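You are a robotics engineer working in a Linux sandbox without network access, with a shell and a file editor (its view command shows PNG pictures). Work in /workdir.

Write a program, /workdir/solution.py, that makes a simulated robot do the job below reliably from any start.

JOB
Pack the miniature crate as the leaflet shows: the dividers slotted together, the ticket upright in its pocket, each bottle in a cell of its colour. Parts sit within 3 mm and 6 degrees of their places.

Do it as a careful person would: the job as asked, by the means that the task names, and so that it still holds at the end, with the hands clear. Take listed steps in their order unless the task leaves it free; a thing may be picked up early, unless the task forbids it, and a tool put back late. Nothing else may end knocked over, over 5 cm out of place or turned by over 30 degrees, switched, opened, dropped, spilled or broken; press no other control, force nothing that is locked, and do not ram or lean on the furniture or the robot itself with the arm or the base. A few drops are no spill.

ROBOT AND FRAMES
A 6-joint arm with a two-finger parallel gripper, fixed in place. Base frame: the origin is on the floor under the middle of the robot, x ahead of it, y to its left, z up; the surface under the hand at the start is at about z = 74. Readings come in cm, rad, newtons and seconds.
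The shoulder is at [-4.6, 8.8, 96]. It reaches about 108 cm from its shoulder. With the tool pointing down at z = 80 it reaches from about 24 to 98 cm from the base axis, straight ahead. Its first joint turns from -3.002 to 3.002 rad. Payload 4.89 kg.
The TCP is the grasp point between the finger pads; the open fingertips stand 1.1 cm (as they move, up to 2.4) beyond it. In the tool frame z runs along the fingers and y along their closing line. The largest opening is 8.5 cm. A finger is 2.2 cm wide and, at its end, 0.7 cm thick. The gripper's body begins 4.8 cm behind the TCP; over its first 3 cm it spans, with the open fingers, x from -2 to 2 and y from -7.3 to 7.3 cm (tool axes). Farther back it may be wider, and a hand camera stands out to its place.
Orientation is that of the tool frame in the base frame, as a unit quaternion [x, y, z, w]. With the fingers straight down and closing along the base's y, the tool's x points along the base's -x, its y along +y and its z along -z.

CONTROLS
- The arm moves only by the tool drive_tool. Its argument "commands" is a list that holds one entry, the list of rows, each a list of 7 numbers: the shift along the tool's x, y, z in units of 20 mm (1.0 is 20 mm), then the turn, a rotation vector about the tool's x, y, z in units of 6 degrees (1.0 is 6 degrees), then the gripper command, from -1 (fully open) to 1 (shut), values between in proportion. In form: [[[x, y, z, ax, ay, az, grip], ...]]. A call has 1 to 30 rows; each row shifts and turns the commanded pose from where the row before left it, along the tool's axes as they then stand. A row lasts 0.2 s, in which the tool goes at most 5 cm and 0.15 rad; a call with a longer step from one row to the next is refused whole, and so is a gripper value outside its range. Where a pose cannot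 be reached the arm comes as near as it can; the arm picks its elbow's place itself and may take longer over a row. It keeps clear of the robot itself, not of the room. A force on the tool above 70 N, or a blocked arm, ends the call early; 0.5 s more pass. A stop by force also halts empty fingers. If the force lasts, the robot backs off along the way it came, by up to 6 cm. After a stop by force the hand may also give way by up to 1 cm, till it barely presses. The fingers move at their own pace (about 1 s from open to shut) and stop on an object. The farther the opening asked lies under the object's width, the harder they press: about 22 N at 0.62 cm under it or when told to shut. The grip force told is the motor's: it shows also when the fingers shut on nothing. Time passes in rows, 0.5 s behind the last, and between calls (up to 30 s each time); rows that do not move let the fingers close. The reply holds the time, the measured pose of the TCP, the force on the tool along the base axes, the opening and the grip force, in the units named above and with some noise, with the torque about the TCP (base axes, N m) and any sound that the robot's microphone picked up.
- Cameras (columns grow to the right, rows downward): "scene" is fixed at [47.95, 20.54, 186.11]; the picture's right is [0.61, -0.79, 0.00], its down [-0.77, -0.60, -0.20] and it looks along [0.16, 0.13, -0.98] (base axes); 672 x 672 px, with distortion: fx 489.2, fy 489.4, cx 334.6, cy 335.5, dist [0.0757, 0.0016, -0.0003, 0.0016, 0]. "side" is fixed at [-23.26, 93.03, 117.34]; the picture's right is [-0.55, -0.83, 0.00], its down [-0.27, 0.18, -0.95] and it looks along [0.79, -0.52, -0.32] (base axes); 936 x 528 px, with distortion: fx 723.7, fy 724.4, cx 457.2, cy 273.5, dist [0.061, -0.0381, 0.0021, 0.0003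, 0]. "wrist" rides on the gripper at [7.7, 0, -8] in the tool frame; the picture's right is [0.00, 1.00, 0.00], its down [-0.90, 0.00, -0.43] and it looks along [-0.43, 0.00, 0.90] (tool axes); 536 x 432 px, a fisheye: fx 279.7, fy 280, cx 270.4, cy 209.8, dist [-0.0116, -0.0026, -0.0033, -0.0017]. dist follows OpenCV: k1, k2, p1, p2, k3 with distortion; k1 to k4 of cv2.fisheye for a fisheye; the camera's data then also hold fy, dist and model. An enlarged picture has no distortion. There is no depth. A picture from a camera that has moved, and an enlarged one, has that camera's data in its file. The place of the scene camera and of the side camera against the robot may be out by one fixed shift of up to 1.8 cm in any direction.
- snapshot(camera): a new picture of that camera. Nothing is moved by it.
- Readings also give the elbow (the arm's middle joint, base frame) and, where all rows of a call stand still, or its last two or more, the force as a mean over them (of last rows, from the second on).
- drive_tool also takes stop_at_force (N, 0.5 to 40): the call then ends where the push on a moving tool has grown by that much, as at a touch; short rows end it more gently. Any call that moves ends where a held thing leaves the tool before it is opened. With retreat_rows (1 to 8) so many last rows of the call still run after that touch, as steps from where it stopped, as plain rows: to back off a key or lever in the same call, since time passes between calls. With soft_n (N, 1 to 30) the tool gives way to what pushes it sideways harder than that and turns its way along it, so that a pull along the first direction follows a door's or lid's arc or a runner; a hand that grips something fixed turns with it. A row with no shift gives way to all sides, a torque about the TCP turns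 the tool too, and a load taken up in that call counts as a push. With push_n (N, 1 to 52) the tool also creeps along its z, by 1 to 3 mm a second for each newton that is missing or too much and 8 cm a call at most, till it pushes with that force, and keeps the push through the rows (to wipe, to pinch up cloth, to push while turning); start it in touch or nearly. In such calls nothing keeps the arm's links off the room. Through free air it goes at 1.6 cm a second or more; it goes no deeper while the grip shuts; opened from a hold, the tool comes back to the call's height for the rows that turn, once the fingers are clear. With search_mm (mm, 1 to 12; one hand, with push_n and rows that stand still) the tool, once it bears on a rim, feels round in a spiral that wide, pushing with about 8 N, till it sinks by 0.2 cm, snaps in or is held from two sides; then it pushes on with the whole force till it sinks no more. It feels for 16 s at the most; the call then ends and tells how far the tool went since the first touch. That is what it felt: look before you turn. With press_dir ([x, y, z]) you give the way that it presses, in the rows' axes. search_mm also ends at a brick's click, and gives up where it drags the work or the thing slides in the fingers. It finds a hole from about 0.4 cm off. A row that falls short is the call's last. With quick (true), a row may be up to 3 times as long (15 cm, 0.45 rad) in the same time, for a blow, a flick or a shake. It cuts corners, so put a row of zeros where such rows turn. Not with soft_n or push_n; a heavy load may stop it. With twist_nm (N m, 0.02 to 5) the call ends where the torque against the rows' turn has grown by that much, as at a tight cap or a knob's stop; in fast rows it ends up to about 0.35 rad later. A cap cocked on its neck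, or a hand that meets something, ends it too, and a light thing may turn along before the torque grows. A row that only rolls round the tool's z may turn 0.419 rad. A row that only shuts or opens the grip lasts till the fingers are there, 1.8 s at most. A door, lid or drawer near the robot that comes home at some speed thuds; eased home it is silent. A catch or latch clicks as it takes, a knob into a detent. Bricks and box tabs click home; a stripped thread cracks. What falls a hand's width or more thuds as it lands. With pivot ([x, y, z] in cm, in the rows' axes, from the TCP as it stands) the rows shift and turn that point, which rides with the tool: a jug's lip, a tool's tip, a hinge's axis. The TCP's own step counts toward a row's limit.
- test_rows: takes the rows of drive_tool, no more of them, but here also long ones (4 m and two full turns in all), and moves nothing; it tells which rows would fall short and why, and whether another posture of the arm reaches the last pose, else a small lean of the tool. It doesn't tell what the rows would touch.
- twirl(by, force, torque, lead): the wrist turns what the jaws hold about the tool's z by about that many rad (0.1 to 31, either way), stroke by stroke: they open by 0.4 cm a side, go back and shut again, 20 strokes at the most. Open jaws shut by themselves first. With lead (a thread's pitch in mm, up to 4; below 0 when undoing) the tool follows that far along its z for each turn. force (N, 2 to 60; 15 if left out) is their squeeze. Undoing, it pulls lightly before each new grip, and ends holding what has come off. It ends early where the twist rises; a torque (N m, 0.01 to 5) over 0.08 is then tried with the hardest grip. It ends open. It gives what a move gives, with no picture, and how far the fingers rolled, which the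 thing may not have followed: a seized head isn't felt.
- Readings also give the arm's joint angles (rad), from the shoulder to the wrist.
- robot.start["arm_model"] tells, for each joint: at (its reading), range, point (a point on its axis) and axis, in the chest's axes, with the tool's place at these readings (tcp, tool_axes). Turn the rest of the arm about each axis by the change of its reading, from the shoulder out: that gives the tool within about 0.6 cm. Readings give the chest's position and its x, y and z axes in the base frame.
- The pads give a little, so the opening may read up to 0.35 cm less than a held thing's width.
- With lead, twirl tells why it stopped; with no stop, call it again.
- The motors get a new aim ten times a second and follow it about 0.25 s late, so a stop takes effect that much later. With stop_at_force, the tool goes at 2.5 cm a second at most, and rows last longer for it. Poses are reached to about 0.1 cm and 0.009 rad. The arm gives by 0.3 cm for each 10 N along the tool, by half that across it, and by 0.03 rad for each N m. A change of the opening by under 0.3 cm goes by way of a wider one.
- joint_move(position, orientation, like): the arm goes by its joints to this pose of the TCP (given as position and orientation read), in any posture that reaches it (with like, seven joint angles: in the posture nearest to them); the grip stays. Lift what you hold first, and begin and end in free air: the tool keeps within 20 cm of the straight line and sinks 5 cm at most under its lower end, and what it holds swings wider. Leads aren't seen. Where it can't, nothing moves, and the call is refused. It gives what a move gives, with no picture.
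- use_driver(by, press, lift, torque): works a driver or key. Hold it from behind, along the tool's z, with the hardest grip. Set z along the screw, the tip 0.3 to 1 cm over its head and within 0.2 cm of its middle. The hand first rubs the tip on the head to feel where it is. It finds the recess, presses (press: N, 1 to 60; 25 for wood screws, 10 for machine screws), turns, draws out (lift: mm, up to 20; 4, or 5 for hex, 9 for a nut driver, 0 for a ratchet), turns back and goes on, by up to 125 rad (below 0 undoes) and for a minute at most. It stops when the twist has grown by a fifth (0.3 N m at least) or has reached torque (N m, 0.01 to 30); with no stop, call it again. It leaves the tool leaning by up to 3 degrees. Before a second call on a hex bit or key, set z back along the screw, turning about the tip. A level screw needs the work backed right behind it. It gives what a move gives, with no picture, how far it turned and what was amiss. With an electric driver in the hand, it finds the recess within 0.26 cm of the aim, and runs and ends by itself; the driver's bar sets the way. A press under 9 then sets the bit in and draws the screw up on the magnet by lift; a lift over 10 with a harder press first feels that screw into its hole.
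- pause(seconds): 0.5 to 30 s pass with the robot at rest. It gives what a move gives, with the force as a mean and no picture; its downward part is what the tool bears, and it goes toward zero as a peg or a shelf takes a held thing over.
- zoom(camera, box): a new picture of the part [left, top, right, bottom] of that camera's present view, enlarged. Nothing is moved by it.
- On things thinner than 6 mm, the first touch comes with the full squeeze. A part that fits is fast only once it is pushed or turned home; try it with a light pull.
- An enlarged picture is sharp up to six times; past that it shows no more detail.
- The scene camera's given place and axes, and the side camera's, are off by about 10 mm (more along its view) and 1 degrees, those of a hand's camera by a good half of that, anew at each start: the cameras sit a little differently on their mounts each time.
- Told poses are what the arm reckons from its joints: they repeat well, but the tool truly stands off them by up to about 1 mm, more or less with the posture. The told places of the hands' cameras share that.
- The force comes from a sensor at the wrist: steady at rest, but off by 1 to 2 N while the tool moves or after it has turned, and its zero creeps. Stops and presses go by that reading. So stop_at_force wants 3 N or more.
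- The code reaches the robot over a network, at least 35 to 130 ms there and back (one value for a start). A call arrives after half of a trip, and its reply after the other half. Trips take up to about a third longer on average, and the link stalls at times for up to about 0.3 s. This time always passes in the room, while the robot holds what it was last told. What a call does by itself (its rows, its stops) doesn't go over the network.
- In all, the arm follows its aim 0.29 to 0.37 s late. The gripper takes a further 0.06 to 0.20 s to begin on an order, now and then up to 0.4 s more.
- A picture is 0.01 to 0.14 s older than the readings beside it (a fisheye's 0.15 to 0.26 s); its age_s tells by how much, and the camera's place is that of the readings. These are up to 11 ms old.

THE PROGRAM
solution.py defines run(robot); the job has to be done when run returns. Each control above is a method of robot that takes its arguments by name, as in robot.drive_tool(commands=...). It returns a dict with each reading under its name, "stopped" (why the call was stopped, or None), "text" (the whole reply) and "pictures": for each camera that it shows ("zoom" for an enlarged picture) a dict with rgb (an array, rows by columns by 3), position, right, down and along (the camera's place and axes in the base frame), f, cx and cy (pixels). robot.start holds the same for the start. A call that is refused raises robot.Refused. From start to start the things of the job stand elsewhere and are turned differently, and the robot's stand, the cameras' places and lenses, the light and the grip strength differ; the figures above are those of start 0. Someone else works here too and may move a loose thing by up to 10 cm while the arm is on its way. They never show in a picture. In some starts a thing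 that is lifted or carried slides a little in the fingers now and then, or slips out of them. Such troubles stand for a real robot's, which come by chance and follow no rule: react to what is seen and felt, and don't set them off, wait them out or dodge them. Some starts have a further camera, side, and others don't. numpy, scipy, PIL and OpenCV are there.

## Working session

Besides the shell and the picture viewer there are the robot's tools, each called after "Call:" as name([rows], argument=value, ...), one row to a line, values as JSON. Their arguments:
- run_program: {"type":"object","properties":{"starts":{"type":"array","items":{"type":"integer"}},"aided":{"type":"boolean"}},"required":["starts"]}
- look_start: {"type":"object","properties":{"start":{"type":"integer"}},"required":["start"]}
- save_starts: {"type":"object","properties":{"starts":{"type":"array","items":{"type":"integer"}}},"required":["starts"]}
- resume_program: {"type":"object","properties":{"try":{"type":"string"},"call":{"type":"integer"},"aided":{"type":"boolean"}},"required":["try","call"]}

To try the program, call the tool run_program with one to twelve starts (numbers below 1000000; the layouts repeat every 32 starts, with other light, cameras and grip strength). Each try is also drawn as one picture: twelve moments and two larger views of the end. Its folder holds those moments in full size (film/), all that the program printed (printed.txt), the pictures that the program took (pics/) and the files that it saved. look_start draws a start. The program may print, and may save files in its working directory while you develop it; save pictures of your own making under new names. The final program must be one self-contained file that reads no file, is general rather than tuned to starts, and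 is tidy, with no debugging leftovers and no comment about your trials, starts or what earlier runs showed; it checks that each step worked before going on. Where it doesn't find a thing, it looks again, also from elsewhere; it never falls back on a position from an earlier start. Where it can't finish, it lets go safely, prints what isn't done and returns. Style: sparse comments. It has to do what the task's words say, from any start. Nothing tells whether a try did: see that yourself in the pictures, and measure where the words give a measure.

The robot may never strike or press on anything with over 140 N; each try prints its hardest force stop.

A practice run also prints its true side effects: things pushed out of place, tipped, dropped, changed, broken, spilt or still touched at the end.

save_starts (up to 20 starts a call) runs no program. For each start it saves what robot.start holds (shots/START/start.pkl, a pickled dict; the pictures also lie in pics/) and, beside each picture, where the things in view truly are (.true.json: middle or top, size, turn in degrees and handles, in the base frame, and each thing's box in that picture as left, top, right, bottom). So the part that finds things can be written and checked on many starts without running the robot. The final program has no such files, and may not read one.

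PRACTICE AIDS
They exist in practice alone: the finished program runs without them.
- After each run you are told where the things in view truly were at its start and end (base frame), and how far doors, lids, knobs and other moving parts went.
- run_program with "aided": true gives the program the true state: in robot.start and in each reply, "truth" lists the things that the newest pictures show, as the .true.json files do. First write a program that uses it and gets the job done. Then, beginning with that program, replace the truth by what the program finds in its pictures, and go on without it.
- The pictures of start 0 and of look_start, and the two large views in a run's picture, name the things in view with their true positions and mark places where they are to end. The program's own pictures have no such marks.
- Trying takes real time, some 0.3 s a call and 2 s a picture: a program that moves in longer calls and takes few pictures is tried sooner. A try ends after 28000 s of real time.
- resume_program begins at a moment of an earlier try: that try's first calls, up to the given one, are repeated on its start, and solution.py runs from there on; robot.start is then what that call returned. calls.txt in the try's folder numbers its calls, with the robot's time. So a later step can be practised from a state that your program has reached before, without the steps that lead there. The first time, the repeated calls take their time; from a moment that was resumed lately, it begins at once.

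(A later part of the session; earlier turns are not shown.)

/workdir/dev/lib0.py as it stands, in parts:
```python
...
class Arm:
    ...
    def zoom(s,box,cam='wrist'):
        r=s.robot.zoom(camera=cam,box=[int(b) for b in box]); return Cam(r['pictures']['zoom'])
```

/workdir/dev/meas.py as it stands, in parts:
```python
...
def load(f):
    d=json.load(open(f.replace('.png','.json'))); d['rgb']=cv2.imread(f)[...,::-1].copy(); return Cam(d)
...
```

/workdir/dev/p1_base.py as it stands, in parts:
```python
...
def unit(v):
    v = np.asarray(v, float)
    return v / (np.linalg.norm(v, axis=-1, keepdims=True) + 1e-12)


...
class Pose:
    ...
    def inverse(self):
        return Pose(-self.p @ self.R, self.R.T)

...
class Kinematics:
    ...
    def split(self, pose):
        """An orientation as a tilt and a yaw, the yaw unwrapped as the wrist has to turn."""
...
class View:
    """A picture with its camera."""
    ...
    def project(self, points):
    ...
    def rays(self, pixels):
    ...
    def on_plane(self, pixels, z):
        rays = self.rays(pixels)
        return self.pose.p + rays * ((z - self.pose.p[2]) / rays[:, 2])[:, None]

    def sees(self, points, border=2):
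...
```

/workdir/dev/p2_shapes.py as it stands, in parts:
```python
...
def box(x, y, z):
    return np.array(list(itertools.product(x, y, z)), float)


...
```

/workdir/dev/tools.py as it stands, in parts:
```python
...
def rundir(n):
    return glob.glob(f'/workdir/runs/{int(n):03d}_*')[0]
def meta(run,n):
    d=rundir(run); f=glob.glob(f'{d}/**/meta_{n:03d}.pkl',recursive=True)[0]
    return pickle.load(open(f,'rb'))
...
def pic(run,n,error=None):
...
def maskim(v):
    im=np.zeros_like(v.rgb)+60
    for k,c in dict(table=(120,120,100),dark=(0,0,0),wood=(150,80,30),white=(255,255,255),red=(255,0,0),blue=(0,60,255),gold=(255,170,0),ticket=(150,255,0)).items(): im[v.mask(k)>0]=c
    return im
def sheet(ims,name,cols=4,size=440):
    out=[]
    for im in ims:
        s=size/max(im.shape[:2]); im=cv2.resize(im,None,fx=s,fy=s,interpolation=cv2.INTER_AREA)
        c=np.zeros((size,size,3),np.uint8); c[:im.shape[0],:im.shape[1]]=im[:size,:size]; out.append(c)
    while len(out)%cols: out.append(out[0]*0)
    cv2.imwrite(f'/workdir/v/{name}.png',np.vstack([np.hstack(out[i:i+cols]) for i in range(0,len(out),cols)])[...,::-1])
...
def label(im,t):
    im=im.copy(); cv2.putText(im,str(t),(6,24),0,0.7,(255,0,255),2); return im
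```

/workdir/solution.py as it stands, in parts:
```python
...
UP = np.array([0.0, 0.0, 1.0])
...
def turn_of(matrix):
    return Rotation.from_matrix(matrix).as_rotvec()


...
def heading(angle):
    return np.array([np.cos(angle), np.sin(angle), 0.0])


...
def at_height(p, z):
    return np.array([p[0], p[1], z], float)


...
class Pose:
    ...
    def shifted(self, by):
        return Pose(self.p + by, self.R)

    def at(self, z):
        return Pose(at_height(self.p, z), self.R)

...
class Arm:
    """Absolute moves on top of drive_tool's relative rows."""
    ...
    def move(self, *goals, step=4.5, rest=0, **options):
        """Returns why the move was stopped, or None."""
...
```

```bash
cd /workdir/dev; cat > ev.py <<'E'
import re,sys,glob,numpy as np
for d in sorted(glob.glob(f'/workdir/runs/{int(sys.argv[1]):03d}_*')):
    print('==',d); base=None; n=0
    for l in open(d+'/printed.txt'):
        m=re.search(r'HELD (.*?) \[(.*?)\] tilt (\d+) z (\[.*?\])',l); t=re.search(r' t ([\d.]+)',l); t=t and t.group(1)
        if l.startswith('fingers 0 ->'):
            n+=1; base=(m.group(1),np.array(m.group(2).split(),float),int(m.group(3))) if m else None; w=l.split()[3]
            if base and np.linalg.norm(base[1])>7: base=None
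            if float(w)<0.1 or 0.4<float(w)<1.8 or float(w)>2.05: print(n,t,'odd width',w,m and m.group(0))
        elif 'left the tool' in l: print(n,t,'LEFT',re.search(r'row \d+',l).group(0),l[:28],'miss',re.search(r'miss (\[.*?\])',l).group(1),m and m.group(0),re.findall(r'\| [^|]*?(?:thud|sound)[^|]*',l)); base=None
        elif l.startswith('move') and m and base and m.group(1)==base[0]:
            p=np.array(m.group(2).split(),float)
            if np.linalg.norm(p-base[1])>0.2 or abs(int(m.group(3))-base[2])>1: print(n,t,'slide',base[0],np.round(p-base[1],2),'tilt',m.group(3),l[5:27],'FSTOP' if 'stopped' in l else '', re.search(r' w [\d.]+ [\d.]+',l).group(0)); base=(base[0],p,int(m.group(3)))
        if l.startswith('gap'):
            g=np.array(l[5:-2].split(),float)
            if abs(g[2])>0.25: print(n,'gap',np.round(g,2))
        if l.startswith('fit') or l.startswith('plate'):
            s=np.array(re.search(r'\[(.*?)\]',l).group(1).split(),float)
            if np.linalg.norm(s[:2])>0.6: print(n+1,l.strip()[:110])
        if l.startswith('NOT F'): print(n+1,l.strip())
E
python3 ev.py 8 | cut -c1-210
```

```text
== /workdir/runs/008_start2
6 gap [-0.06 -0.04  2.23]
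== /workdir/runs/008_start3
1 gap [ 0.01 -0.01  4.61]
2 61.4 LEFT row 12 move [53.44 50.54 87.27] mis miss [-4.27  5.66  0.87] HELD long divider [-7.21  2.17 10.77] tilt 0 z [74.4, 80.4] []
3 83.9 odd width 0.61 HELD short divider [ 0.23 -0.07  3.12] tilt 0 z [74.6, 80.6]
3 gap [0.05 0.07 4.54]
4 gap [0.02 0.02 6.51]
5 gap [ 0.03 -0.03  4.43]
6 gap [-0.05 -0.09  2.21]
8 190.3 LEFT row 7 move [56.31 56.3  94.84] mis miss [ 28.62 -24.61   0.23] HELD round blue miniature [-0.09 -0.56 16.17] tilt 0 z [74.0, 83.8] []
9 gap [0.04 0.04 5.98]
10 gap [ 0.11 -0.04  4.2 ]
12 gap [-0.03 -0.02  4.63]
13 gap [ 0.03 -0.04  4.57]
14 316.8 slide round blue miniature [ 0.16 -0.02  0.03] tilt 2 [59.08 47.68 94.78] mi   w 1.95 26.7
14 gap [ 0.07 -0.    5.92]
16 359.8 slide round red miniature [-0.11 -0.05 -0.05] tilt 2 [50.53 50.57 94.82] mi   w 1.95 26.7
16 gap [0.12 0.04 7.11]
17 382.7 slide round blue miniature [-0.61 -0.07 -0.36] tilt 13 [52.95 47.55 91.44] mi   w 1.89 26.4
17 384.7 slide round blue miniature [-0.34  0.03 -0.31] tilt 20 [52.95 47.55 84.39] mi FSTOP  w 1.92 26.9
17 gap [0.1  0.38 5.71]
18 401.8 slide round white miniature [ 0.16 -0.05  0.02] tilt 2 [56.08 44.78 91.43] mi   w 1.92 27.4
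18 gap [ 0.06 -0.04  6.67]
== /workdir/runs/008_start4
1 44.7 slide long divider [0.13 0.05 0.08] tilt 3 [42.46 67.24 80.77] mi FSTOP  w 0.26 21.5
1 gap [-0.04 -0.01  4.49]
2 63.7 slide long divider [-0.09  0.05 -0.16] tilt 4 [39.66 64.22 80.71] mi FSTOP  w 0.26 21.0
2 gap [ 0.01 -0.01  4.64]
3 gap [0.05 0.03 4.4 ]
4 101.1 slide short divider [0.12 0.65 0.04] tilt 20 [43.56 63.3  87.35] mi   w 0.89 25.6
4 102.2 slide short divider [-0.1  -0.13  0.05] tilt 17 [43.56 63.3  80.5 ] mi FSTOP  w 0.76 25.2
4 gap [-0.45  0.62  8.24]
5 116.6 slide short divider [ 0.01 -0.05  2.49] tilt 0 [16.07 84.26 83.19] mi   w 0.0 20.9
5 117.3 LEFT row 1 move [37.8  69.08 87.29] mis miss [-21.75  15.16  -4.23] HELD short divider [ 0.16 -0.1   5.46] tilt 0 z [74.6, 80.6] []
5 gap [-19.65  13.75   2.6 ]
6 gap [-0.02  0.01  2.15]
8 181.8 slide round blue miniature [ 0.05 -0.03 -0.09] tilt 2 [42.16 70.52 91.45] mi   w 1.95 25.8
8 185.8 slide round blue miniature [-0.16 -0.04 -0.18] tilt 3 [42.16 70.52 84.4 ] mi FSTOP  w 1.91 25.7
8 gap [-0.01 -0.26  0.53]
9 198.3 LEFT row 9 move [44.95 67.67 94.87] mis miss [11.31 -1.74  0.46] HELD round white miniature [-1.51 -3.24 16.43] tilt 0 z [74.0, 83.8] []
9 gap [0.1  0.07 0.52]
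10 218.6 LEFT row 8 move [47.84 64.63 94.85] mis miss [  2.45 -10.69   0.7 ] HELD round red miniature [ 0.85 -0.91 16.65] tilt 0 z [74.0, 83.8] []
11 gap [0.04 0.07 1.12]
12 gap [0.07 0.09 2.43]
13 gap [ 0.39 -0.07  8.21]
14 302.3 slide round blue miniature [ 0.19  0.07 -0.3 ] tilt 3 [44.92 61.79 91.48] mi   w 1.88 26.2
14 303.6 slide round blue miniature [-0.01 -0.05 -0.32] tilt 3 [44.92 61.79 84.43] mi FSTOP  w 1.88 25.3
14 gap [0.2  0.2  8.38]
15 gap [-0.02  0.    0.89]
16 NOT FOUND
16 340.8 odd width 0.0 HELD short divider [-4.86  4.76  8.39] tilt 0 z [74.6, 80.6]
17 gap [-0.08  0.19  6.86]
18 gap [0.04 0.16 8.15]
== /workdir/runs/008_start5
1 43.1 slide long divider [-0.07  0.    0.54] tilt 0 [52.5  57.11 87.33] mi   w 0.27 32.5
1 gap [-0.02  0.01  0.53]
3 86.0 LEFT row 7 move [51.14 55.63 87.26] mis miss [-20.73  11.69   0.97] HELD short divider [-3.78  2.36 10.64] tilt 0 z [74.6, 80.6] []
3 gap [-5.59  3.36  2.36]
4 gap [0.1  0.02 4.4 ]
6 plate ticket [-0.807  0.193  0.    -0.014  0.    -0.009] 0.9058823529411765 [17.41 61.77 81.2 ] -46.3426184353
6 gap [ 0.01 -0.01  2.21]
12 gap [0.01 0.08 0.27]
== /workdir/runs/008_start6
== /workdir/runs/008_start7
2 gap [0.03 0.02 4.56]
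3 79.7 slide short divider [-0.04 -0.07  0.4 ] tilt 1 [44.18 48.56 87.33] mi   w 0.27 36.9
3 gap [-0.02 -0.02  0.47]
6 gap [-0.01 -0.02  2.19]
```

```bash
cd /workdir/runs; f(){ sed -E 's/the force on the tool changed[^{H]*got/FSTOP/g; s/mean force: \[[^]]*\]//; s/the commanded pose is now the measured one//g; s/miss (\[[^]]*\]) \[[^]]*\]/miss \1/' | cut -c1-330; }; grep -B1 -A1 "left the tool" 008_start[345]/printed.txt | grep -v "^--" | cut -d/ -f1,2- | sed 's/printed.txt.//' | f; echo; grep -A22 "pic 10 " 008_start4/printed.txt | f | cut -c1-200 | head -60; cat 008_start3/calls.txt | sed -n 30,42p | cut -c1-200
```

```text
008_start3/move [32.58 77.44 83.19] miss [ 0.03 -0.01  0.02] F [-0.5  0.  -0.6] w 0.29 21.9 t 58.6    HELD long divider [0.14 0.03 3.11] tilt 0 z [77.1, 83.1]
008_start3/move [53.44 50.54 87.27] miss [-4.27  5.66  0.87] F [ 1.9 -0.6 -0.8] w 0.0 21.9 t 61.4 stopped in row 12: the held thing left the tool;   stopped in row 12: the held thing left the tool;  HELD long divider [-7.21  2.17 10.77] tilt 0 z [74.4, 80.4]
008_start3/  pic 17 wrist long divider above t None
008_start3/  pic 47 wrist bottle gripped t None
008_start3/move [56.31 56.3  94.84] miss [ 28.62 -24.61   0.23] F [-0.9  0.5  1.1] w 0.0 19.4 t 190.3 stopped in row 7: the held thing left the tool;   stopped in row 7: the held thing left the tool;  HELD round blue miniature [-0.09 -0.56 16.17] tilt 0 z [74.0, 83.8]
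008_start3/  pic 48 wrist bottle above t None
008_start4/move [16.07 84.26 83.19] miss [-0.03  0.   -0.02] F [ 0.5 -0.4 -0.5] w 0.0 20.9 t 116.6    HELD short divider [ 0.2  -0.08  5.57] tilt 0 z [74.6, 80.6]
008_start4/move [37.8  69.08 87.29] miss [-21.75  15.16  -4.23] F [-0.2 -0.4 -1. ] w 0.0 19.1 t 117.3 stopped in row 1: the held thing left the tool;   stopped in row 1: the held thing left the tool;  HELD short divider [ 0.16 -0.1   5.46] tilt 0 z [74.6, 80.6]
008_start4/  pic 32 wrist short divider above t None
008_start4/  pic 51 wrist bottle gripped t None
008_start4/move [44.95 67.67 94.87] miss [11.31 -1.74  0.46] F [-2.2  0.1 -0.7] w 0.0 19.3 t 198.3 stopped in row 9: the held thing left the tool;   stopped in row 9: the held thing left the tool;  HELD round white miniature [-1.51 -3.24 16.43] tilt 0 z [74.0, 83.8]
008_start4/  pic 52 wrist bottle above t None
008_start4/  pic 55 wrist bottle gripped t None
008_start4/move [47.84 64.63 94.85] miss [  2.45 -10.69   0.7 ] F [-1.3  0.2 -0.1] w 0.0 20.6 t 218.6 stopped in row 8: the held thing left the tool;   stopped in row 8: the held thing left the tool;  HELD round red miniature [ 0.85 -0.91 16.65] tilt 0 z [74.0, 83.8]
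008_start4/  pic 56 wrist bottle above t None
008_start5/move [26.3  69.62 83.19] miss [ 0.04  0.03 -0.08] F [-0.8  0.1 -0.7] w 0.27 32.0 t 84.0    HELD short divider [ 0.28 -0.09  3.01] tilt 0 z [77.1, 83.1]
008_start5/move [51.14 55.63 87.26] miss [-20.73  11.69   0.97] F [ 0.3 -0.1 -0.1] w 0.0 29.6 t 86.0 stopped in row 7: the held thing left the tool;   stopped in row 7: the held thing left the tool;  HELD short divider [-3.78  2.36 10.64] tilt 0 z [74.6, 80.6]
008_start5/  pic 22 wrist short divider above t None

  pic 10 wrist long divider hover t None
plate long divider [-0.1   -0.15  -0.02  -0.016  0.    -0.005] 0.9333333333333333 [24.36 92.87 80.58] -43.7698439359953
    truth long divider [24.4, 92.8, 77.6] off [ 0.08 -0.03  0.02] yaw -44.0 tilt 0 [16.8, 0.3, 6.0]
move [24.72 92.52 84.22] miss [ 0.02 -0.   -0.04] F [0.  0.3 0. ] w 2.05 0.1 t 33.4   
move [24.72 92.52 81.02] miss [ 0.   -0.05  0.08] F [0.7 0.3 0.5] w 2.05 0.2 t 35.8  {'stop_at_force': 6} 
fingers 0 -> 0.26 21.2 F [0.2 0.4 0.3] t 37.1   HELD long divider [-1.03 -0.03  3.27] tilt 0 z [74.6, 80.6]
  pic 11 wrist long divider gripped t None
    truth long divider [24.4, 92.8, 77.6] off [ 0.04 -0.07  0.02] yaw -44.0 tilt 0 [16.8, 0.3, 6.0]
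move [24.72 92.52 83.52] miss [-0.01 -0.02  0.06] F [-0.7  0.3 -0.1] w 0.26 21.5 t 38.9    HELD long divider [-0.98  0.05  3.27] tilt 0 z [77.2, 83.2]
move [42.46 67.24 87.62] miss [-0.09 -0.01 -0.14] F [ 0.2  0.6 -0.3] w 0.26 21.4 t 42.1    HELD long divider [-0.97 -0.02  3.28] tilt 0 z [81.1, 87.1]
  pic 12 wrist long divider above t None
    truth long divider [42.0, 67.6, 84.1] off [-0.   -0.02  0.04] yaw -45.0 tilt 0 [16.8, 0.3, 6.0]
  pic 13 scene long divider above t None
move [42.46 67.24 80.77] miss [-0.04 -0.02  4.54] F [ 0.2 -0.5 -0.3] w 0.26 21.5 t 44.7 stopped in row 9: FSTOP {'stop_at_force': 6} stopped in row 9: FSTOP HELD long divider [-0.9   0.02  3.35] tilt 
gap [-0.04479918 -0.01163     4.49493853]
fingers 1.6 -> 1.58 0.2 F [0.1 0.3 0. ] t 46.0  
move [42.41 67.23 92.31] miss [-0.    0.03 -0.01] F [-0.2  0.2 -0.7] w 1.58 0.1 t 47.3   
  pic 14 wrist long divider placed t None
    truth long divider [42.1, 67.7, 77.4] off [-0.    0.09  0.  ] yaw -45.0 tilt 0 [16.8, 0.3, 6.0]
lean -45.0
move [27.77 95.35 88.02] miss [-0.05 -0.01  0.04] F [-0.8 -0.8  0.1] w 5.08 0.1 t 50.4   
  pic 15 wrist long divider hover t None
plate long divider [-0.169 -0.154 -0.018 -0.012  0.    -0.004] 0.8266666666666667 [27.06 95.82 80.58] -43.710028885095504
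30 47.9 s drive_tool
31 47.9 s zoom
32 51.0 s drive_tool
33 51.1 s zoom
34 52.8 s drive_tool
35 55.3 s drive_tool
36 56.8 s drive_tool
37 56.9 s zoom
38 58.6 s drive_tool
39 61.4 s drive_tool
40 61.5 s zoom
41 61.5 s zoom
42 68.1 s drive_tool
```

View /workdir/runs/008_start3/film.png

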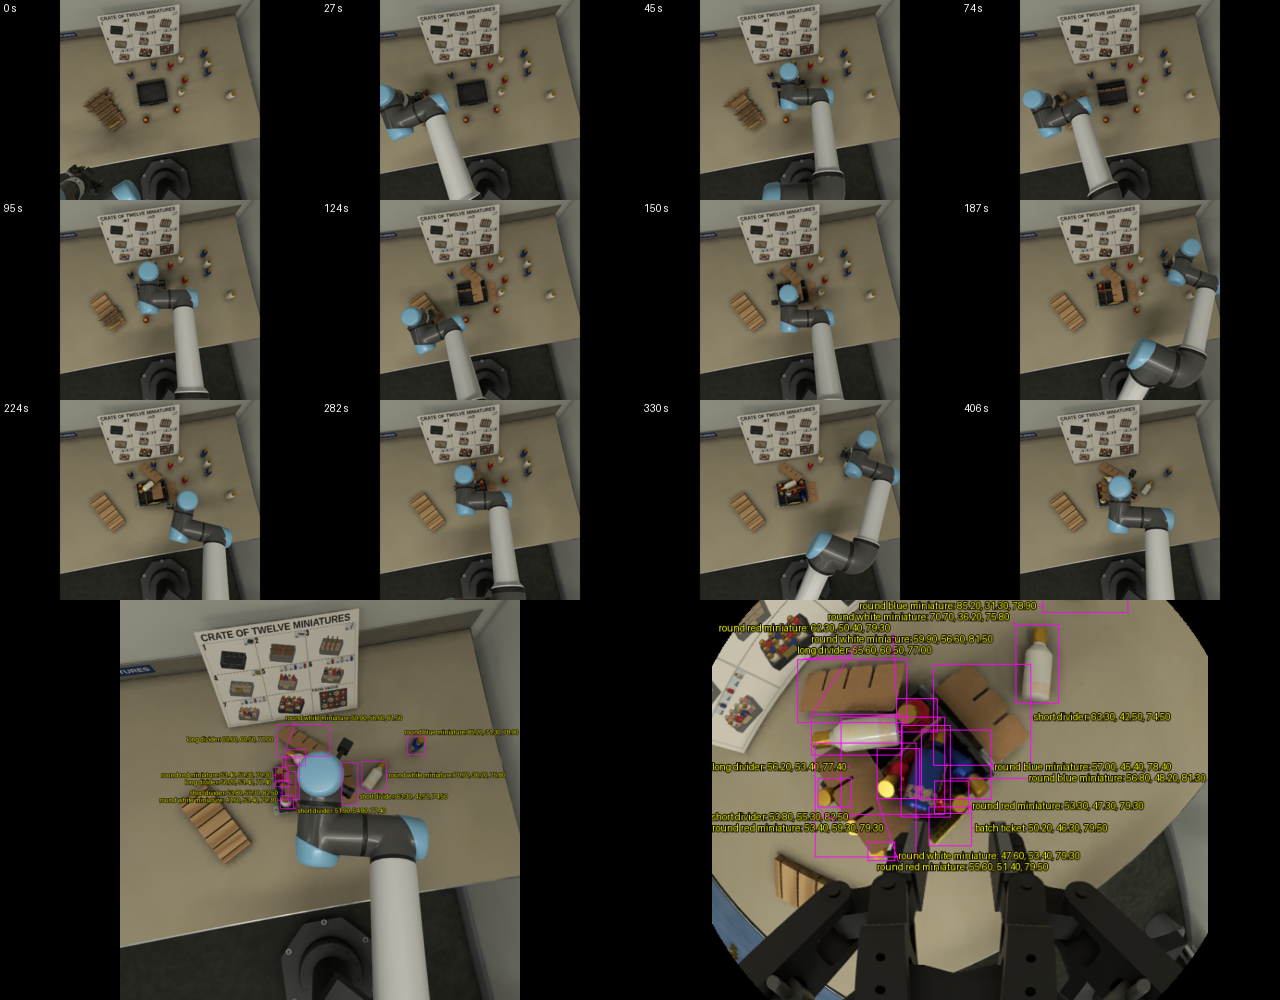

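```bash
cd /workdir/dev; python3 - <<'E'
s=open('tools.py').read()
s=s.replace('''    return glob.glob(f'/workdir/runs/{int(n):03d}_*')[0]''','''    if isinstance(n,tuple): return f'/workdir/runs/{n[0]:03d}_start{n[1]}'
    return glob.glob(f'/workdir/runs/{int(n):03d}_*')[0]''')
open('tools.py','w').write(s)
E
cat > t4.py <<'E'
from tools import *
ims=[]
for r,ns in (((8,3),(1,16,17,18,19)),((8,4),(1,9,26,27,28))):
    for n in ns:
        v=pic(r,n); ims.append(label(v.rgb,f'{r[1]}:{n} {v.meta["tag"]}'))
sheet(ims,'a',5,380)
for n in (17,18,19,20):
    m=meta((8,3),n); t=m['truth']; t=t.get('things') if isinstance(t,dict) else t
    print(n,[(q['name'],q['centre'],q['yaw'],q['tilt']) for q in t if 'long' in q['name']])
E
python3 t4.py; ls /workdir/runs/008_start3/film
```

```text
17 [('long divider', [56.2, 53.4, 77.4], -45.0, 0), ('long divider', [38.3, 68.6, 78.2], -22.0, 33)]
18 [('long divider', [56.2, 53.4, 77.4], -45.0, 0), ('long divider', [38.3, 68.6, 78.2], -22.0, 33)]
19 [('long divider', [56.2, 53.4, 77.4], -45.0, 0), ('long divider', [38.3, 68.6, 78.2], -22.0, 33)]
20 [('long divider', [56.2, 53.4, 77.4], -45.0, 0), ('long divider', [38.3, 68.6, 78.2], -22.0, 33)]
00_0s.png
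01_27s.png
02_45s.png
03_74s.png
04_95s.png
05_124s.png
06_150s.png
07_187s.png
08_224s.png
09_282s.png
10_330s.png
11_406s.png
```

View /workdir/v/a.png

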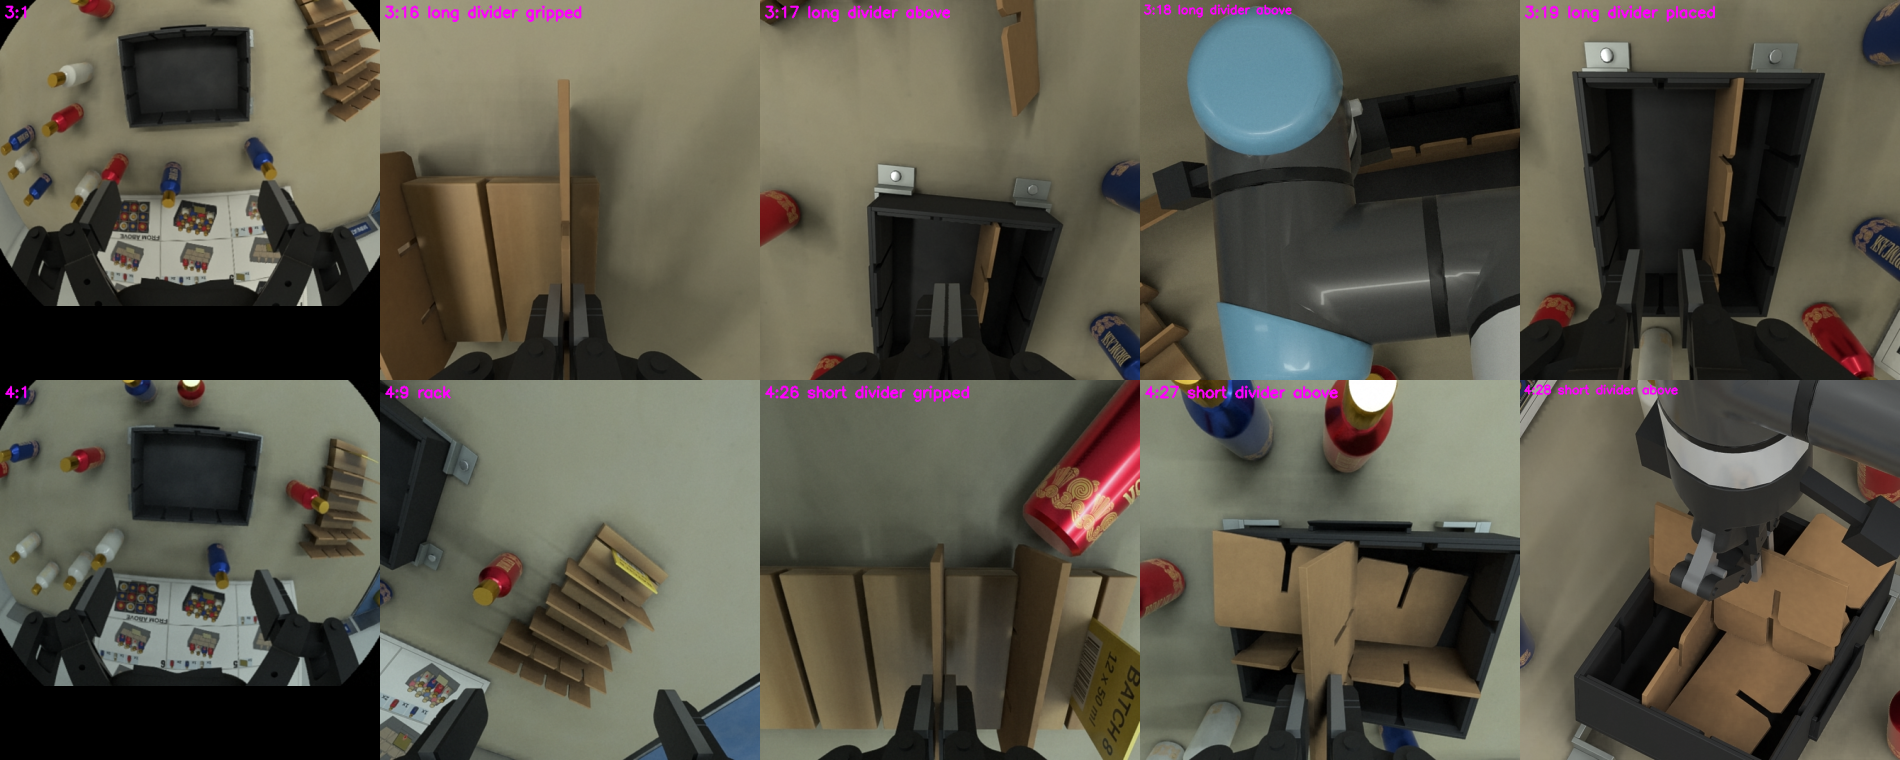

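```bash
cd /workdir/dev; sed -n 20,29p ../runs/008_start3/calls.txt; cat > mk.py <<'E'
import sys
src=''.join(open(f'/workdir/dev/{f}.py').read() for f in ('p1_base','p2_shapes','p3_vision'))+open(sys.argv[1]).read()
open('/workdir/solution.py','w').write(src); compile(src,'s','exec')
E
cat > e1.py <<'E'

def run(robot):
    import pickle
    print(list(robot.start.keys()))
    if 'arm_model' not in robot.start:
        robot.start['arm_model'] = pickle.load(open('/workdir/shots/3/start.pkl','rb'))['arm_model']
    global dbg
    log = open('log.txt','w')
    def dbg(*a): print(*a, file=log, flush=True)
    arm = Arm(robot); arm.grip = 1.0
    robot.zoom(camera='wrist', box=[170,0,370,330])
    top = Pose([56.30, 53.50, 87.3], arm.pose.R)
    u, v = heading(-np.pi/4), heading(np.pi/4)
    for mode in ('soft', 'own'):
        for du, dv in ((0.25, 0), (-0.25, 0), (0.0, 0.22), (0.2, -0.2)):
            a = top.shifted(u*du+v*dv)
            arm.move(a.shifted(0.5*UP)); arm.move(a.at(86.0), rest=2)
            f0 = np.array(arm.reply.get('mean force', arm.force)); t0 = np.array(arm.reply['wrist_torque'])
            dbg('-----', mode, du, dv)
            if mode == 'soft':
                try:
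                    arm.move(a.at(82.5), step=0.15, soft_n=1.5, stop_at_force=10)
                except robot.Refused as e:
                    dbg('refused', e); arm.aim = arm.pose
                    arm.move(a.at(82.5), step=0.15, soft_n=1.5)
                arm.aim = arm.pose
            else:
                for z in (85.3, 85.1, 84.95, 84.8, 84.6, 84.3, 83.5):
                    arm.move(arm.aim.at(z), step=0.3, rest=3, quick=False)
                    f = np.array(arm.reply['mean force']) - f0
                    dbg('   z', z, 'f along/across/up', np.round([f@u, f@v, f[2]], 1), 'T', np.round(np.array(arm.reply['wrist_torque']) - t0, 2), 'pos', np.round([(arm.pose.p-top.p)@u, (arm.pose.p-top.p)@v], 2))
                    arm.aim = arm.aim.shifted(at_height(f, 0) * 0.025)
            dbg('   end', np.round([(arm.pose.p-top.p)@u, (arm.pose.p-top.p)@v, arm.pose.p[2]], 2), np.round(turn_of(top.R.T@arm.pose.R), 3))
            arm.move(arm.aim.at(87), step=1, quick=False)
E
python3 mk.py e1.py; grep -n "pic 12 " -B3 ../runs/008_start3/printed.txt | cut -c1-150
```

```text
20 33.3 s drive_tool
21 35.9 s drive_tool
22 37.2 s drive_tool
23 37.3 s zoom
24 39.0 s drive_tool
25 42.6 s drive_tool
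26 42.6 s zoom
27 42.7 s zoom
28 45.2 s drive_tool
29 46.5 s drive_tool
34-    truth long divider [31.4, 73.6, 77.6] off [-0.07  0.03  0.02] yaw -16.0 tilt 0 [16.8, 0.3, 6.0]
35-move [31.47 73.57 83.18] miss [0.02 0.04 0.02] [0.    0.    0.001] F [ 0.3  0.1 -0.9] w 0.29 22.4 t 39.0    HELD long divider [0.11 0.06 3.1 ] tilt
36-move [56.36 53.51 87.31] miss [-0.03  0.02 -0.02] [-0.004  0.001 -0.   ] F [ 2.3  0.  -1.3] w 0.29 22.0 t 42.6    HELD long divider [0.07 0.02 3.09
37:  pic 12 wrist long divider above t None
```

Call:
resume_program(try="008_start3", call=25, aided=true)

```text
start 3: the program ran to its end; ended at 144 s after 57 calls; force stops 0; side effects: mc long is still touched; picture: runs/009_start3/film.png
truly, at the start (base frame, cm): long divider middle [31.4, 73.6, 77.6], turned -16.0 degrees; long divider middle [32.5, 77.4, 77.6], turned -16.0 degrees; short divider middle [28.1, 62.0, 77.6], turned -16.0 degrees; short divider middle [29.2, 65.9, 77.6], turned -16.0 degrees; short divider middle [30.3, 69.7, 77.6], turned -16.0 degrees; batch ticket middle [27.1, 58.3, 77.9], turned -16.0 degrees; round red miniature middle [75.2, 52.8, 78.9], turned -24.0 degrees; round blue miniature middle [69.7, 61.6, 78.9], turned -65.0 degrees; round white miniature middle [89.7, 34.7, 78.9], turned 139.0 degrees; round red miniature middle [39.3, 45.2, 78.9], turned -92.0 degrees; round blue miniature middle [94.0, 40.2, 78.9], turned 21.0 degrees; round white miniature middle [65.3, 37.8, 78.9], turned 61.0 degrees; round red miniature middle [54.6, 33.8, 78.9], turned -74.0 degrees; round blue miniature middle [85.0, 31.5, 78.9], turned -123.0 degrees; round white miniature middle [82.8, 50.2, 78.9], turned -103.0 degrees; round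 red miniature middle [72.7, 40.2, 78.9], turned -2.0 degrees
truly, at the end (base frame, cm): long divider middle [56.4, 53.2, 84.1], turned -45.0 degrees; long divider middle [32.5, 77.5, 77.6], turned -16.0 degrees; short divider middle [28.2, 62.1, 77.6], turned -16.0 degrees; short divider middle [29.2, 65.9, 77.6], turned -16.0 degrees; short divider middle [30.3, 69.8, 77.6], turned -16.0 degrees; batch ticket middle [27.1, 58.2, 77.9], turned -16.0 degrees; round red miniature middle [75.2, 52.8, 78.9], turned -24.0 degrees; round blue miniature middle [69.7, 61.6, 78.9], turned -65.0 degrees; round white miniature middle [89.7, 34.7, 78.9], turned 139.0 degrees; round red miniature middle [39.3, 45.2, 78.9], turned -92.0 degrees; round blue miniature middle [94.0, 40.2, 78.9], turned 21.0 degrees; round white miniature middle [65.3, 37.8, 78.9], turned 61.0 degrees; round red miniature middle [54.6, 33.8, 78.9], turned -74.0 degrees; round blue miniature middle [85.0, 31.5, 78.9], turned -123.0 degrees; round white miniature middle [82.8, 50.2, 78.9], turned -103.0 degrees; round red miniature middle [72.7, 40.2, 78.9], turned -2.0 degrees
['stopped', 'text', 'clock', 'position', 'orientation', 'wrist_force', 'wrist_torque', 'width', 'finger_force', 'joint angles', 'elbow', "joints allow a turn about the tool's z of", 'chest position', 'chest axes', 'truth', 'pictures', 'arm_model']
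```

```bash
cd /workdir/runs/009_start3; sed -E "s/the force on the tool changed[^{H]*got/FSTOP/g; s/mean force: \[[^]]*\]//; s/miss (\[[^]]*\]) \[[^]]*\]/miss \1/; s/\{'[^}]*\}//; s/HELD long divider//; s/ w [0-9.]+ [0-9.]+//" log.txt | awk '/-----/{m=$2} !(m=="own" && /^move/)' | cut -c1-220
```

```text
move [56.48 53.32 87.8 ] miss [ 0.02 -0.05  0.07] F [ 2.1  0.3 -1.9] t 43.5     [0.16 0.02 3.07] tilt 0 z [81.8, 87.8]
move [56.48 53.32 86.  ] miss [ 0.04 -0.04  0.  ] F [ 1.8 -0.2 -1.1] t 44.9     [ 0.17 -0.01  3.1 ] tilt 0 z [79.9, 85.9]
----- soft 0.25 0
move [56.48 53.32 82.5 ] miss [-0.31  0.33  1.35] F [-0.7  0.9  0.9] t 49.5 stopped in row 21: FSTOP  stopped in row 21: FSTOP  [-0.01  0.07  3.05] tilt 9 z [76.5, 85.1]
   end [-2.000e-01  1.000e-02  8.385e+01] [ 0.005 -0.039 -0.002]
move [56.17 53.65 87.  ] miss [ 0.1   0.04 -0.04] F [ 0.4  0.6 -1.1] t 51.4     [ 0.02 -0.03  3.06] tilt 9 z [79.7, 88.2]
move [56.12 53.68 87.8 ] miss [-0.01  0.   -0.03] F [ 0.3  0.4 -1.4] t 52.3     [ 0.02 -0.01  3.07] tilt 7 z [80.8, 88.7]
move [56.12 53.68 86.  ] miss [0.02 0.   0.01] F [ 0.2 -0.1 -0.3] t 53.6     [-0.03  0.04  3.11] tilt 7 z [79.0, 86.9]
----- soft -0.25 0
move [56.12 53.68 82.5 ] miss [ 0.09 -0.06  1.09] F [ 0.9 -0.7 -0.3] t 58.6 stopped in row 22: FSTOP  stopped in row 22: FSTOP  [-0.03 -0.01  3.09] tilt 6 z [76.6, 84.5]
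   end [-1.500e-01  2.000e-02  8.359e+01] [ 0.005  0.007 -0.002]
move [56.21 53.62 87.  ] miss [-0.02  0.03 -0.03] F [-0.4 -0.4 -3.3] t 60.5     [0.01 0.05 3.07] tilt 7 z [80.0, 87.9]
move [56.46 53.66 87.8 ] miss [-0.04  0.05  0.02] F [-0.6  0.  -3.2] t 61.5     [ 0.02 -0.01  3.02] tilt 7 z [80.8, 88.8]
move [56.46 53.66 86.  ] miss [ 0.04 -0.02  0.  ] F [ 0.2  0.1 -2.8] t 62.8     [-0.02 -0.05  3.1 ] tilt 7 z [78.9, 87.0]
----- soft 0.0 0.22
move [56.46 53.66 82.5 ] miss [ 0.05 -0.16  0.11] F [ 0.1 -0.1 -1.1] t 68.7     [0.05 0.   3.02] tilt 3 z [76.3, 82.9]
   end [ 0.15  0.15 82.61] [-0.018  0.055 -0.004]
move [56.51 53.5  87.  ] miss [0.02 0.02 0.04] F [-0.9  0.  -1.3] t 71.0     [-0.02  0.05  3.05] tilt 2 z [80.7, 87.3]
move [56.3  53.22 87.8 ] miss [-0.01  0.04  0.06] F [ 0.2  0.1 -0.7] t 71.9     [ 0.03 -0.    3.06] tilt 6 z [81.0, 88.6]
move [56.3  53.22 86.  ] miss [ 0.06 -0.04  0.14] F [-0.8  1.1  3.5] t 73.3     [0.02 0.03 3.04] tilt 6 z [79.2, 87.0]
----- soft 0.2 -0.2
move [56.3  53.22 82.5 ] miss [0.05 0.02 2.71] F [-0.3 -0.5  0.1] t 76.3 stopped in row 13: FSTOP  stopped in row 13: FSTOP  [-0.1   0.05  3.01] tilt 13 z [77.4, 87.0]
   end [ 0.22 -0.15 85.21] [-0.007 -0.012  0.003]
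move [56.35 53.24 87.  ] miss [0.04 0.07 0.07] F [-0.4  0.1 -0.2] t 77.4     [-0.12 -0.03  2.97] tilt 13 z [79.3, 88.9]
move [56.48 53.32 87.8 ] miss [0.   0.05 0.06] F [-0.3 -0.2 -0.1] t 78.3     [-0.13  0.03  2.96] tilt 12 z [80.1, 89.6]
move [56.48 53.32 86.  ] miss [-0.02  0.03  0.  ] F [-0.2 -0.5  0. ] t 79.7     [-0.06 -0.01  3.  ] tilt 12 z [78.3, 87.7]
----- own 0.25 0
   z 85.3 f along/across/up [ 0.1 -0.1 -0.1] T [-0.03 -0.01  0.01] pos [0.23 0.01]
   z 85.1 f along/across/up [ 0.2 -0.2  2.4] T [-0.1  -0.11  0.01] pos [0.23 0.  ]
   z 84.95 f along/across/up [-0.9 -0.8  5.1] T [-0.22 -0.22 -0.02] pos [0.25 0.04]
   z 84.8 f along/across/up [-1.  -0.9  5.6] T [-0.29 -0.23 -0.04] pos [0.23 0.04]
   z 84.6 f along/across/up [-0.9 -1.1  8.4] T [-0.26 -0.18 -0.05] pos [0.27 0.08]
   z 84.3 f along/across/up [-0.4 -0.1 10.8] T [-0.23 -0.19 -0.02] pos [0.28 0.08]
   z 83.5 f along/across/up [ 2.5 -2.1 20.7] T [-0.24 -0.19 -0.04] pos [0.39 0.11]
   end [ 0.39  0.11 84.48] [-0.006 -0.015  0.006]
----- own -0.25 0
   z 85.3 f along/across/up [ 0.3 -0.3  0.6] T [0.07 0.   0.  ] pos [-0.25  0.09]
   z 85.1 f along/across/up [ 0.8 -0.2  0.9] T [ 0.05 -0.01  0.01] pos [-0.25  0.08]
   z 84.95 f along/across/up [ 1.1 -0.1  3.6] T [ 0.03 -0.13  0.02] pos [-0.21  0.11]
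   z 84.8 f along/across/up [1.5 0.7 4.5] T [ 0.06 -0.05 -0.02] pos [-0.12  0.02]
   z 84.6 f along/across/up [ 5.1 -0.9  3.7] T [ 0.04 -0.02  0.04] pos [-0.08  0.08]
   z 84.3 f along/across/up [6.1 0.1 5.2] T [0.1  0.07 0.  ] pos [-0.06  0.08]
   z 83.5 f along/across/up [ 7.6 -1.8 12.7] T [-0.08 -0.12  0.01] pos [0.07 0.14]
   end [7.000e-02 1.400e-01 8.411e+01] [-0.002 -0.006 -0.   ]
----- own 0.0 0.22
   z 85.3 f along/across/up [-0.2  0.3  0.1] T [-0.06  0.   -0.03] pos [-0.16  0.25]
   z 85.1 f along/across/up [-0.   0.1  0. ] T [-0.01  0.03 -0.01] pos [-0.14  0.28]
   z 84.95 f along/across/up [0.5 0.2 0.3] T [ 0.02  0.08 -0.02] pos [-0.13  0.28]
   z 84.8 f along/across/up [1.6 0.1 1.5] T [ 0.    0.05 -0.02] pos [-0.11  0.28]
   z 84.6 f along/across/up [2.4 0.2 1.6] T [ 0.01  0.08 -0.02] pos [-0.04  0.26]
   z 84.3 f along/across/up [ 4.6 -0.4  3.9] T [0.08 0.   0.  ] pos [-0.01  0.28]
   z 83.5 f along/across/up [ 5.7 -1.1 12.7] T [-0.23 -0.1  -0.03] pos [0.09 0.26]
   end [ 0.09  0.26 84.08] [-0.006 -0.01  -0.   ]
----- own 0.2 -0.2
   z 85.3 f along/across/up [-0.2 -0.1  0.4] T [ 0.03 -0.06 -0.01] pos [ 0.13 -0.18]
   z 85.1 f along/across/up [-0.4 -0.1  0.2] T [-0.03 -0.06 -0.01] pos [ 0.13 -0.19]
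   z 84.95 f along/across/up [-0.4 -0.2 -0.1] T [-0.03 -0.1   0.01] pos [ 0.12 -0.18]
   z 84.8 f along/across/up [-0.2 -0.2  0.4] T [ 0.   -0.09 -0.01] pos [ 0.14 -0.18]
   z 84.6 f along/across/up [-0.1 -0.1  0.5] T [ 0.   -0.07  0.  ] pos [ 0.11 -0.17]
   z 84.3 f along/across/up [-0.2 -0.   0.3] T [-0.08 -0.08 -0.01] pos [ 0.13 -0.21]
   z 83.5 f along/across/up [-1.2 -1.1  5.6] T [-0.14 -0.16 -0.03] pos [ 0.06 -0.16]
   end [ 6.000e-02 -1.600e-01  8.377e+01] [-0.003 -0.007 -0.   ]
```

```bash
cd /workdir/dev; cat > t4.py <<'E'
from tools import *
ims=[]
for r,ns in (((8,2),(7,8)),((8,3),(7,8)),((8,5),(7,8)),((8,7),(7,8))):
    for n in ns:
        v=pic(r,n); ims.append(label(v.rgb,f'{r[1]}:{n}'))
ims.append(cv2.imread('/workdir/start0/pics/000_side.png')[100:480,250:750,::-1].copy())
ims+= [maskim(pic((8,5),7)),maskim(pic((8,5),8)),maskim(pic((8,3),7))]
sheet(ims,'a',4,480)
E
python3 t4.py; ls ../shots/*/pics/000_side.png | wc -l
```

```text
16
```

View /workdir/v/a.png

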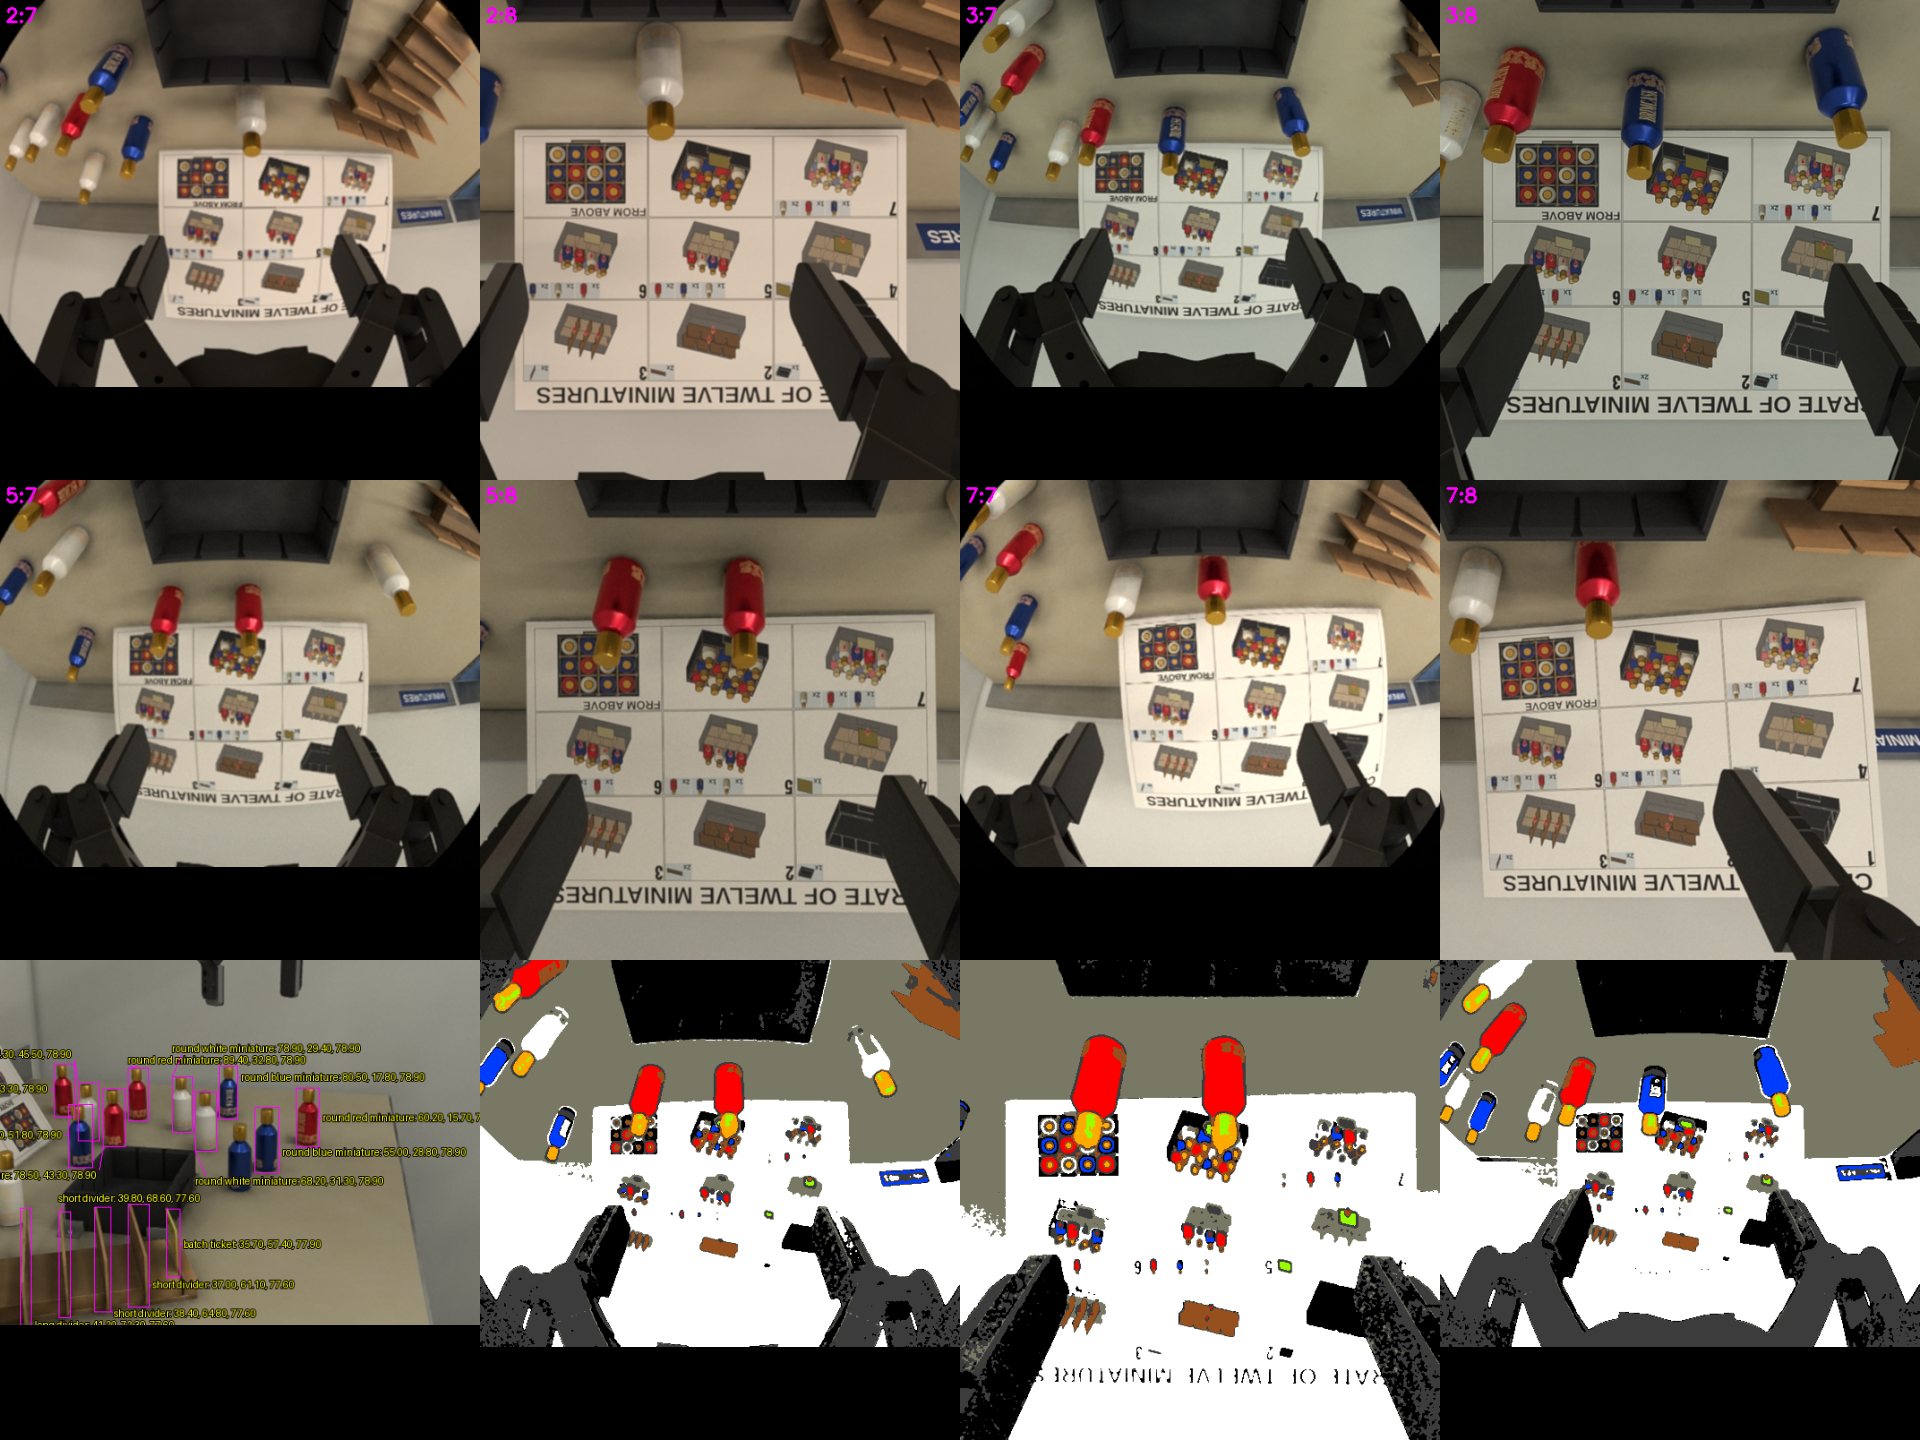

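```bash
cd /workdir/dev; cat > t4.py <<'E'
from tools import *
# leaflet corners clicked in the sheet (480 px tiles)
for r,px,discs in (((8,2),[(35,129),(426,129),(427,410),(37,410)],[(77,153),(134,153),(134,192),(77,192)]),((8,7),[(36,153),(425,121),(452,410),(44,417)],None)):
    v=pic(r,8); s=max(v.rgb.shape[:2])/480; px=np.array(px)*s
    a,b=v.on_plane(px[:2],74.1); c=v.crate.inverse()
    def res(x):
        along=unit(b-a); back=np.cross(along,UP); back*=np.sign(back@v.crate.R[:,1]); d=x[0]*(np.cos(x[1])*UP+np.sin(x[1])*back)
        return (v.project(np.array([b+d,a+d]))-px[2:]).ravel()
    o=least_squares(res,[25,0.5]); print(r,c(a).round(1),c(b).round(1),np.linalg.norm(a-b),o.x,np.degrees(o.x[1]),o.fun.round(1))
    if discs:
        along=unit(b-a); back=np.cross(along,UP); back*=np.sign(back@v.crate.R[:,1]); up=np.cos(o.x[1])*UP+np.sin(o.x[1])*back; n=np.cross(along,up)
        for ray in v.rays(np.array(discs)*s):
            p=v.pose.p+ray*((a-v.pose.p)@n)/(ray@n); print('  disc',round((p-a)@along,2),round((p-a)@up,2))
def hand(w):
    h=w/2; tip=2.4-1.3*(w/8.5)**2.5
    P=[]
    for s in (1,-1):
        P+=[box((-1.1,1.1),(s*h,s*(h+0.7)),(tip-1.5,tip)),box((-1.1,1.1),(s*h,s*(h+1.5)),(tip-3.8,tip-1.5)),box((-1.8,1.8),(s*h,s*(h+3)),(-4.8,tip-3.8))]
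    P+=[box((-2,2),(-7.3,7.3),(-7.8,-4.8)),box((-4,4),(-5,5),(-16,-7.8)),box((4,10.2),(-2,2),(-12,-6.5))]
    return P
ims=[]
for i in range(16):
    s=pickle.load(open(f'../shots/{i}/start.pkl','rb')); T=Pose(s['position'],Rotation.from_quat(s['orientation']).as_matrix())
    if 'side' not in s['pictures']: continue
    v=View(s['pictures']['side']); pts=T(box((-5,11),(-9,9),(-22,3)))
    if not v.sees(T([[0,0,0],[0,0,-14]])).all(): continue
    u=v.project(pts); lo=np.maximum(u.min(0),0).astype(int); hi=u.max(0).astype(int); k=5
    im=cv2.resize(v.rgb,None,fx=k,fy=k,interpolation=cv2.INTER_CUBIC); im=np.clip(im*1.6,0,255).astype(np.uint8)
    for b in hand(8.5): cv2.polylines(im,[cv2.convexHull(np.int32((v.project(T(b))+0.5)*k))],True,(0,255,255),1)
    ims.append(label(im[lo[1]*k:hi[1]*k,lo[0]*k:hi[0]*k],i))
print(len(ims)); sheet(ims[:6],'a',3,560)
E
python3 t4.py
```

```text
(8, 2) [14.6 23.7  0.1] [-27.9  23.8   0.1] 42.52229231651958 [30.54902248  0.5271383 ] 30.20279966935542 [-1.  -0.4 -2.1  0.4]
  disc 4.55 2.61
  disc 10.74 2.61
  disc 10.74 6.84
  disc 4.55 6.84
(8, 7) [12.1 21.8  0.1] [-29.9  17.    0.1] 42.205480865866036 [29.73442096  0.49874263] 28.575847814236266 [ 1.6  3.6  3.4 -4.3]
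8
```

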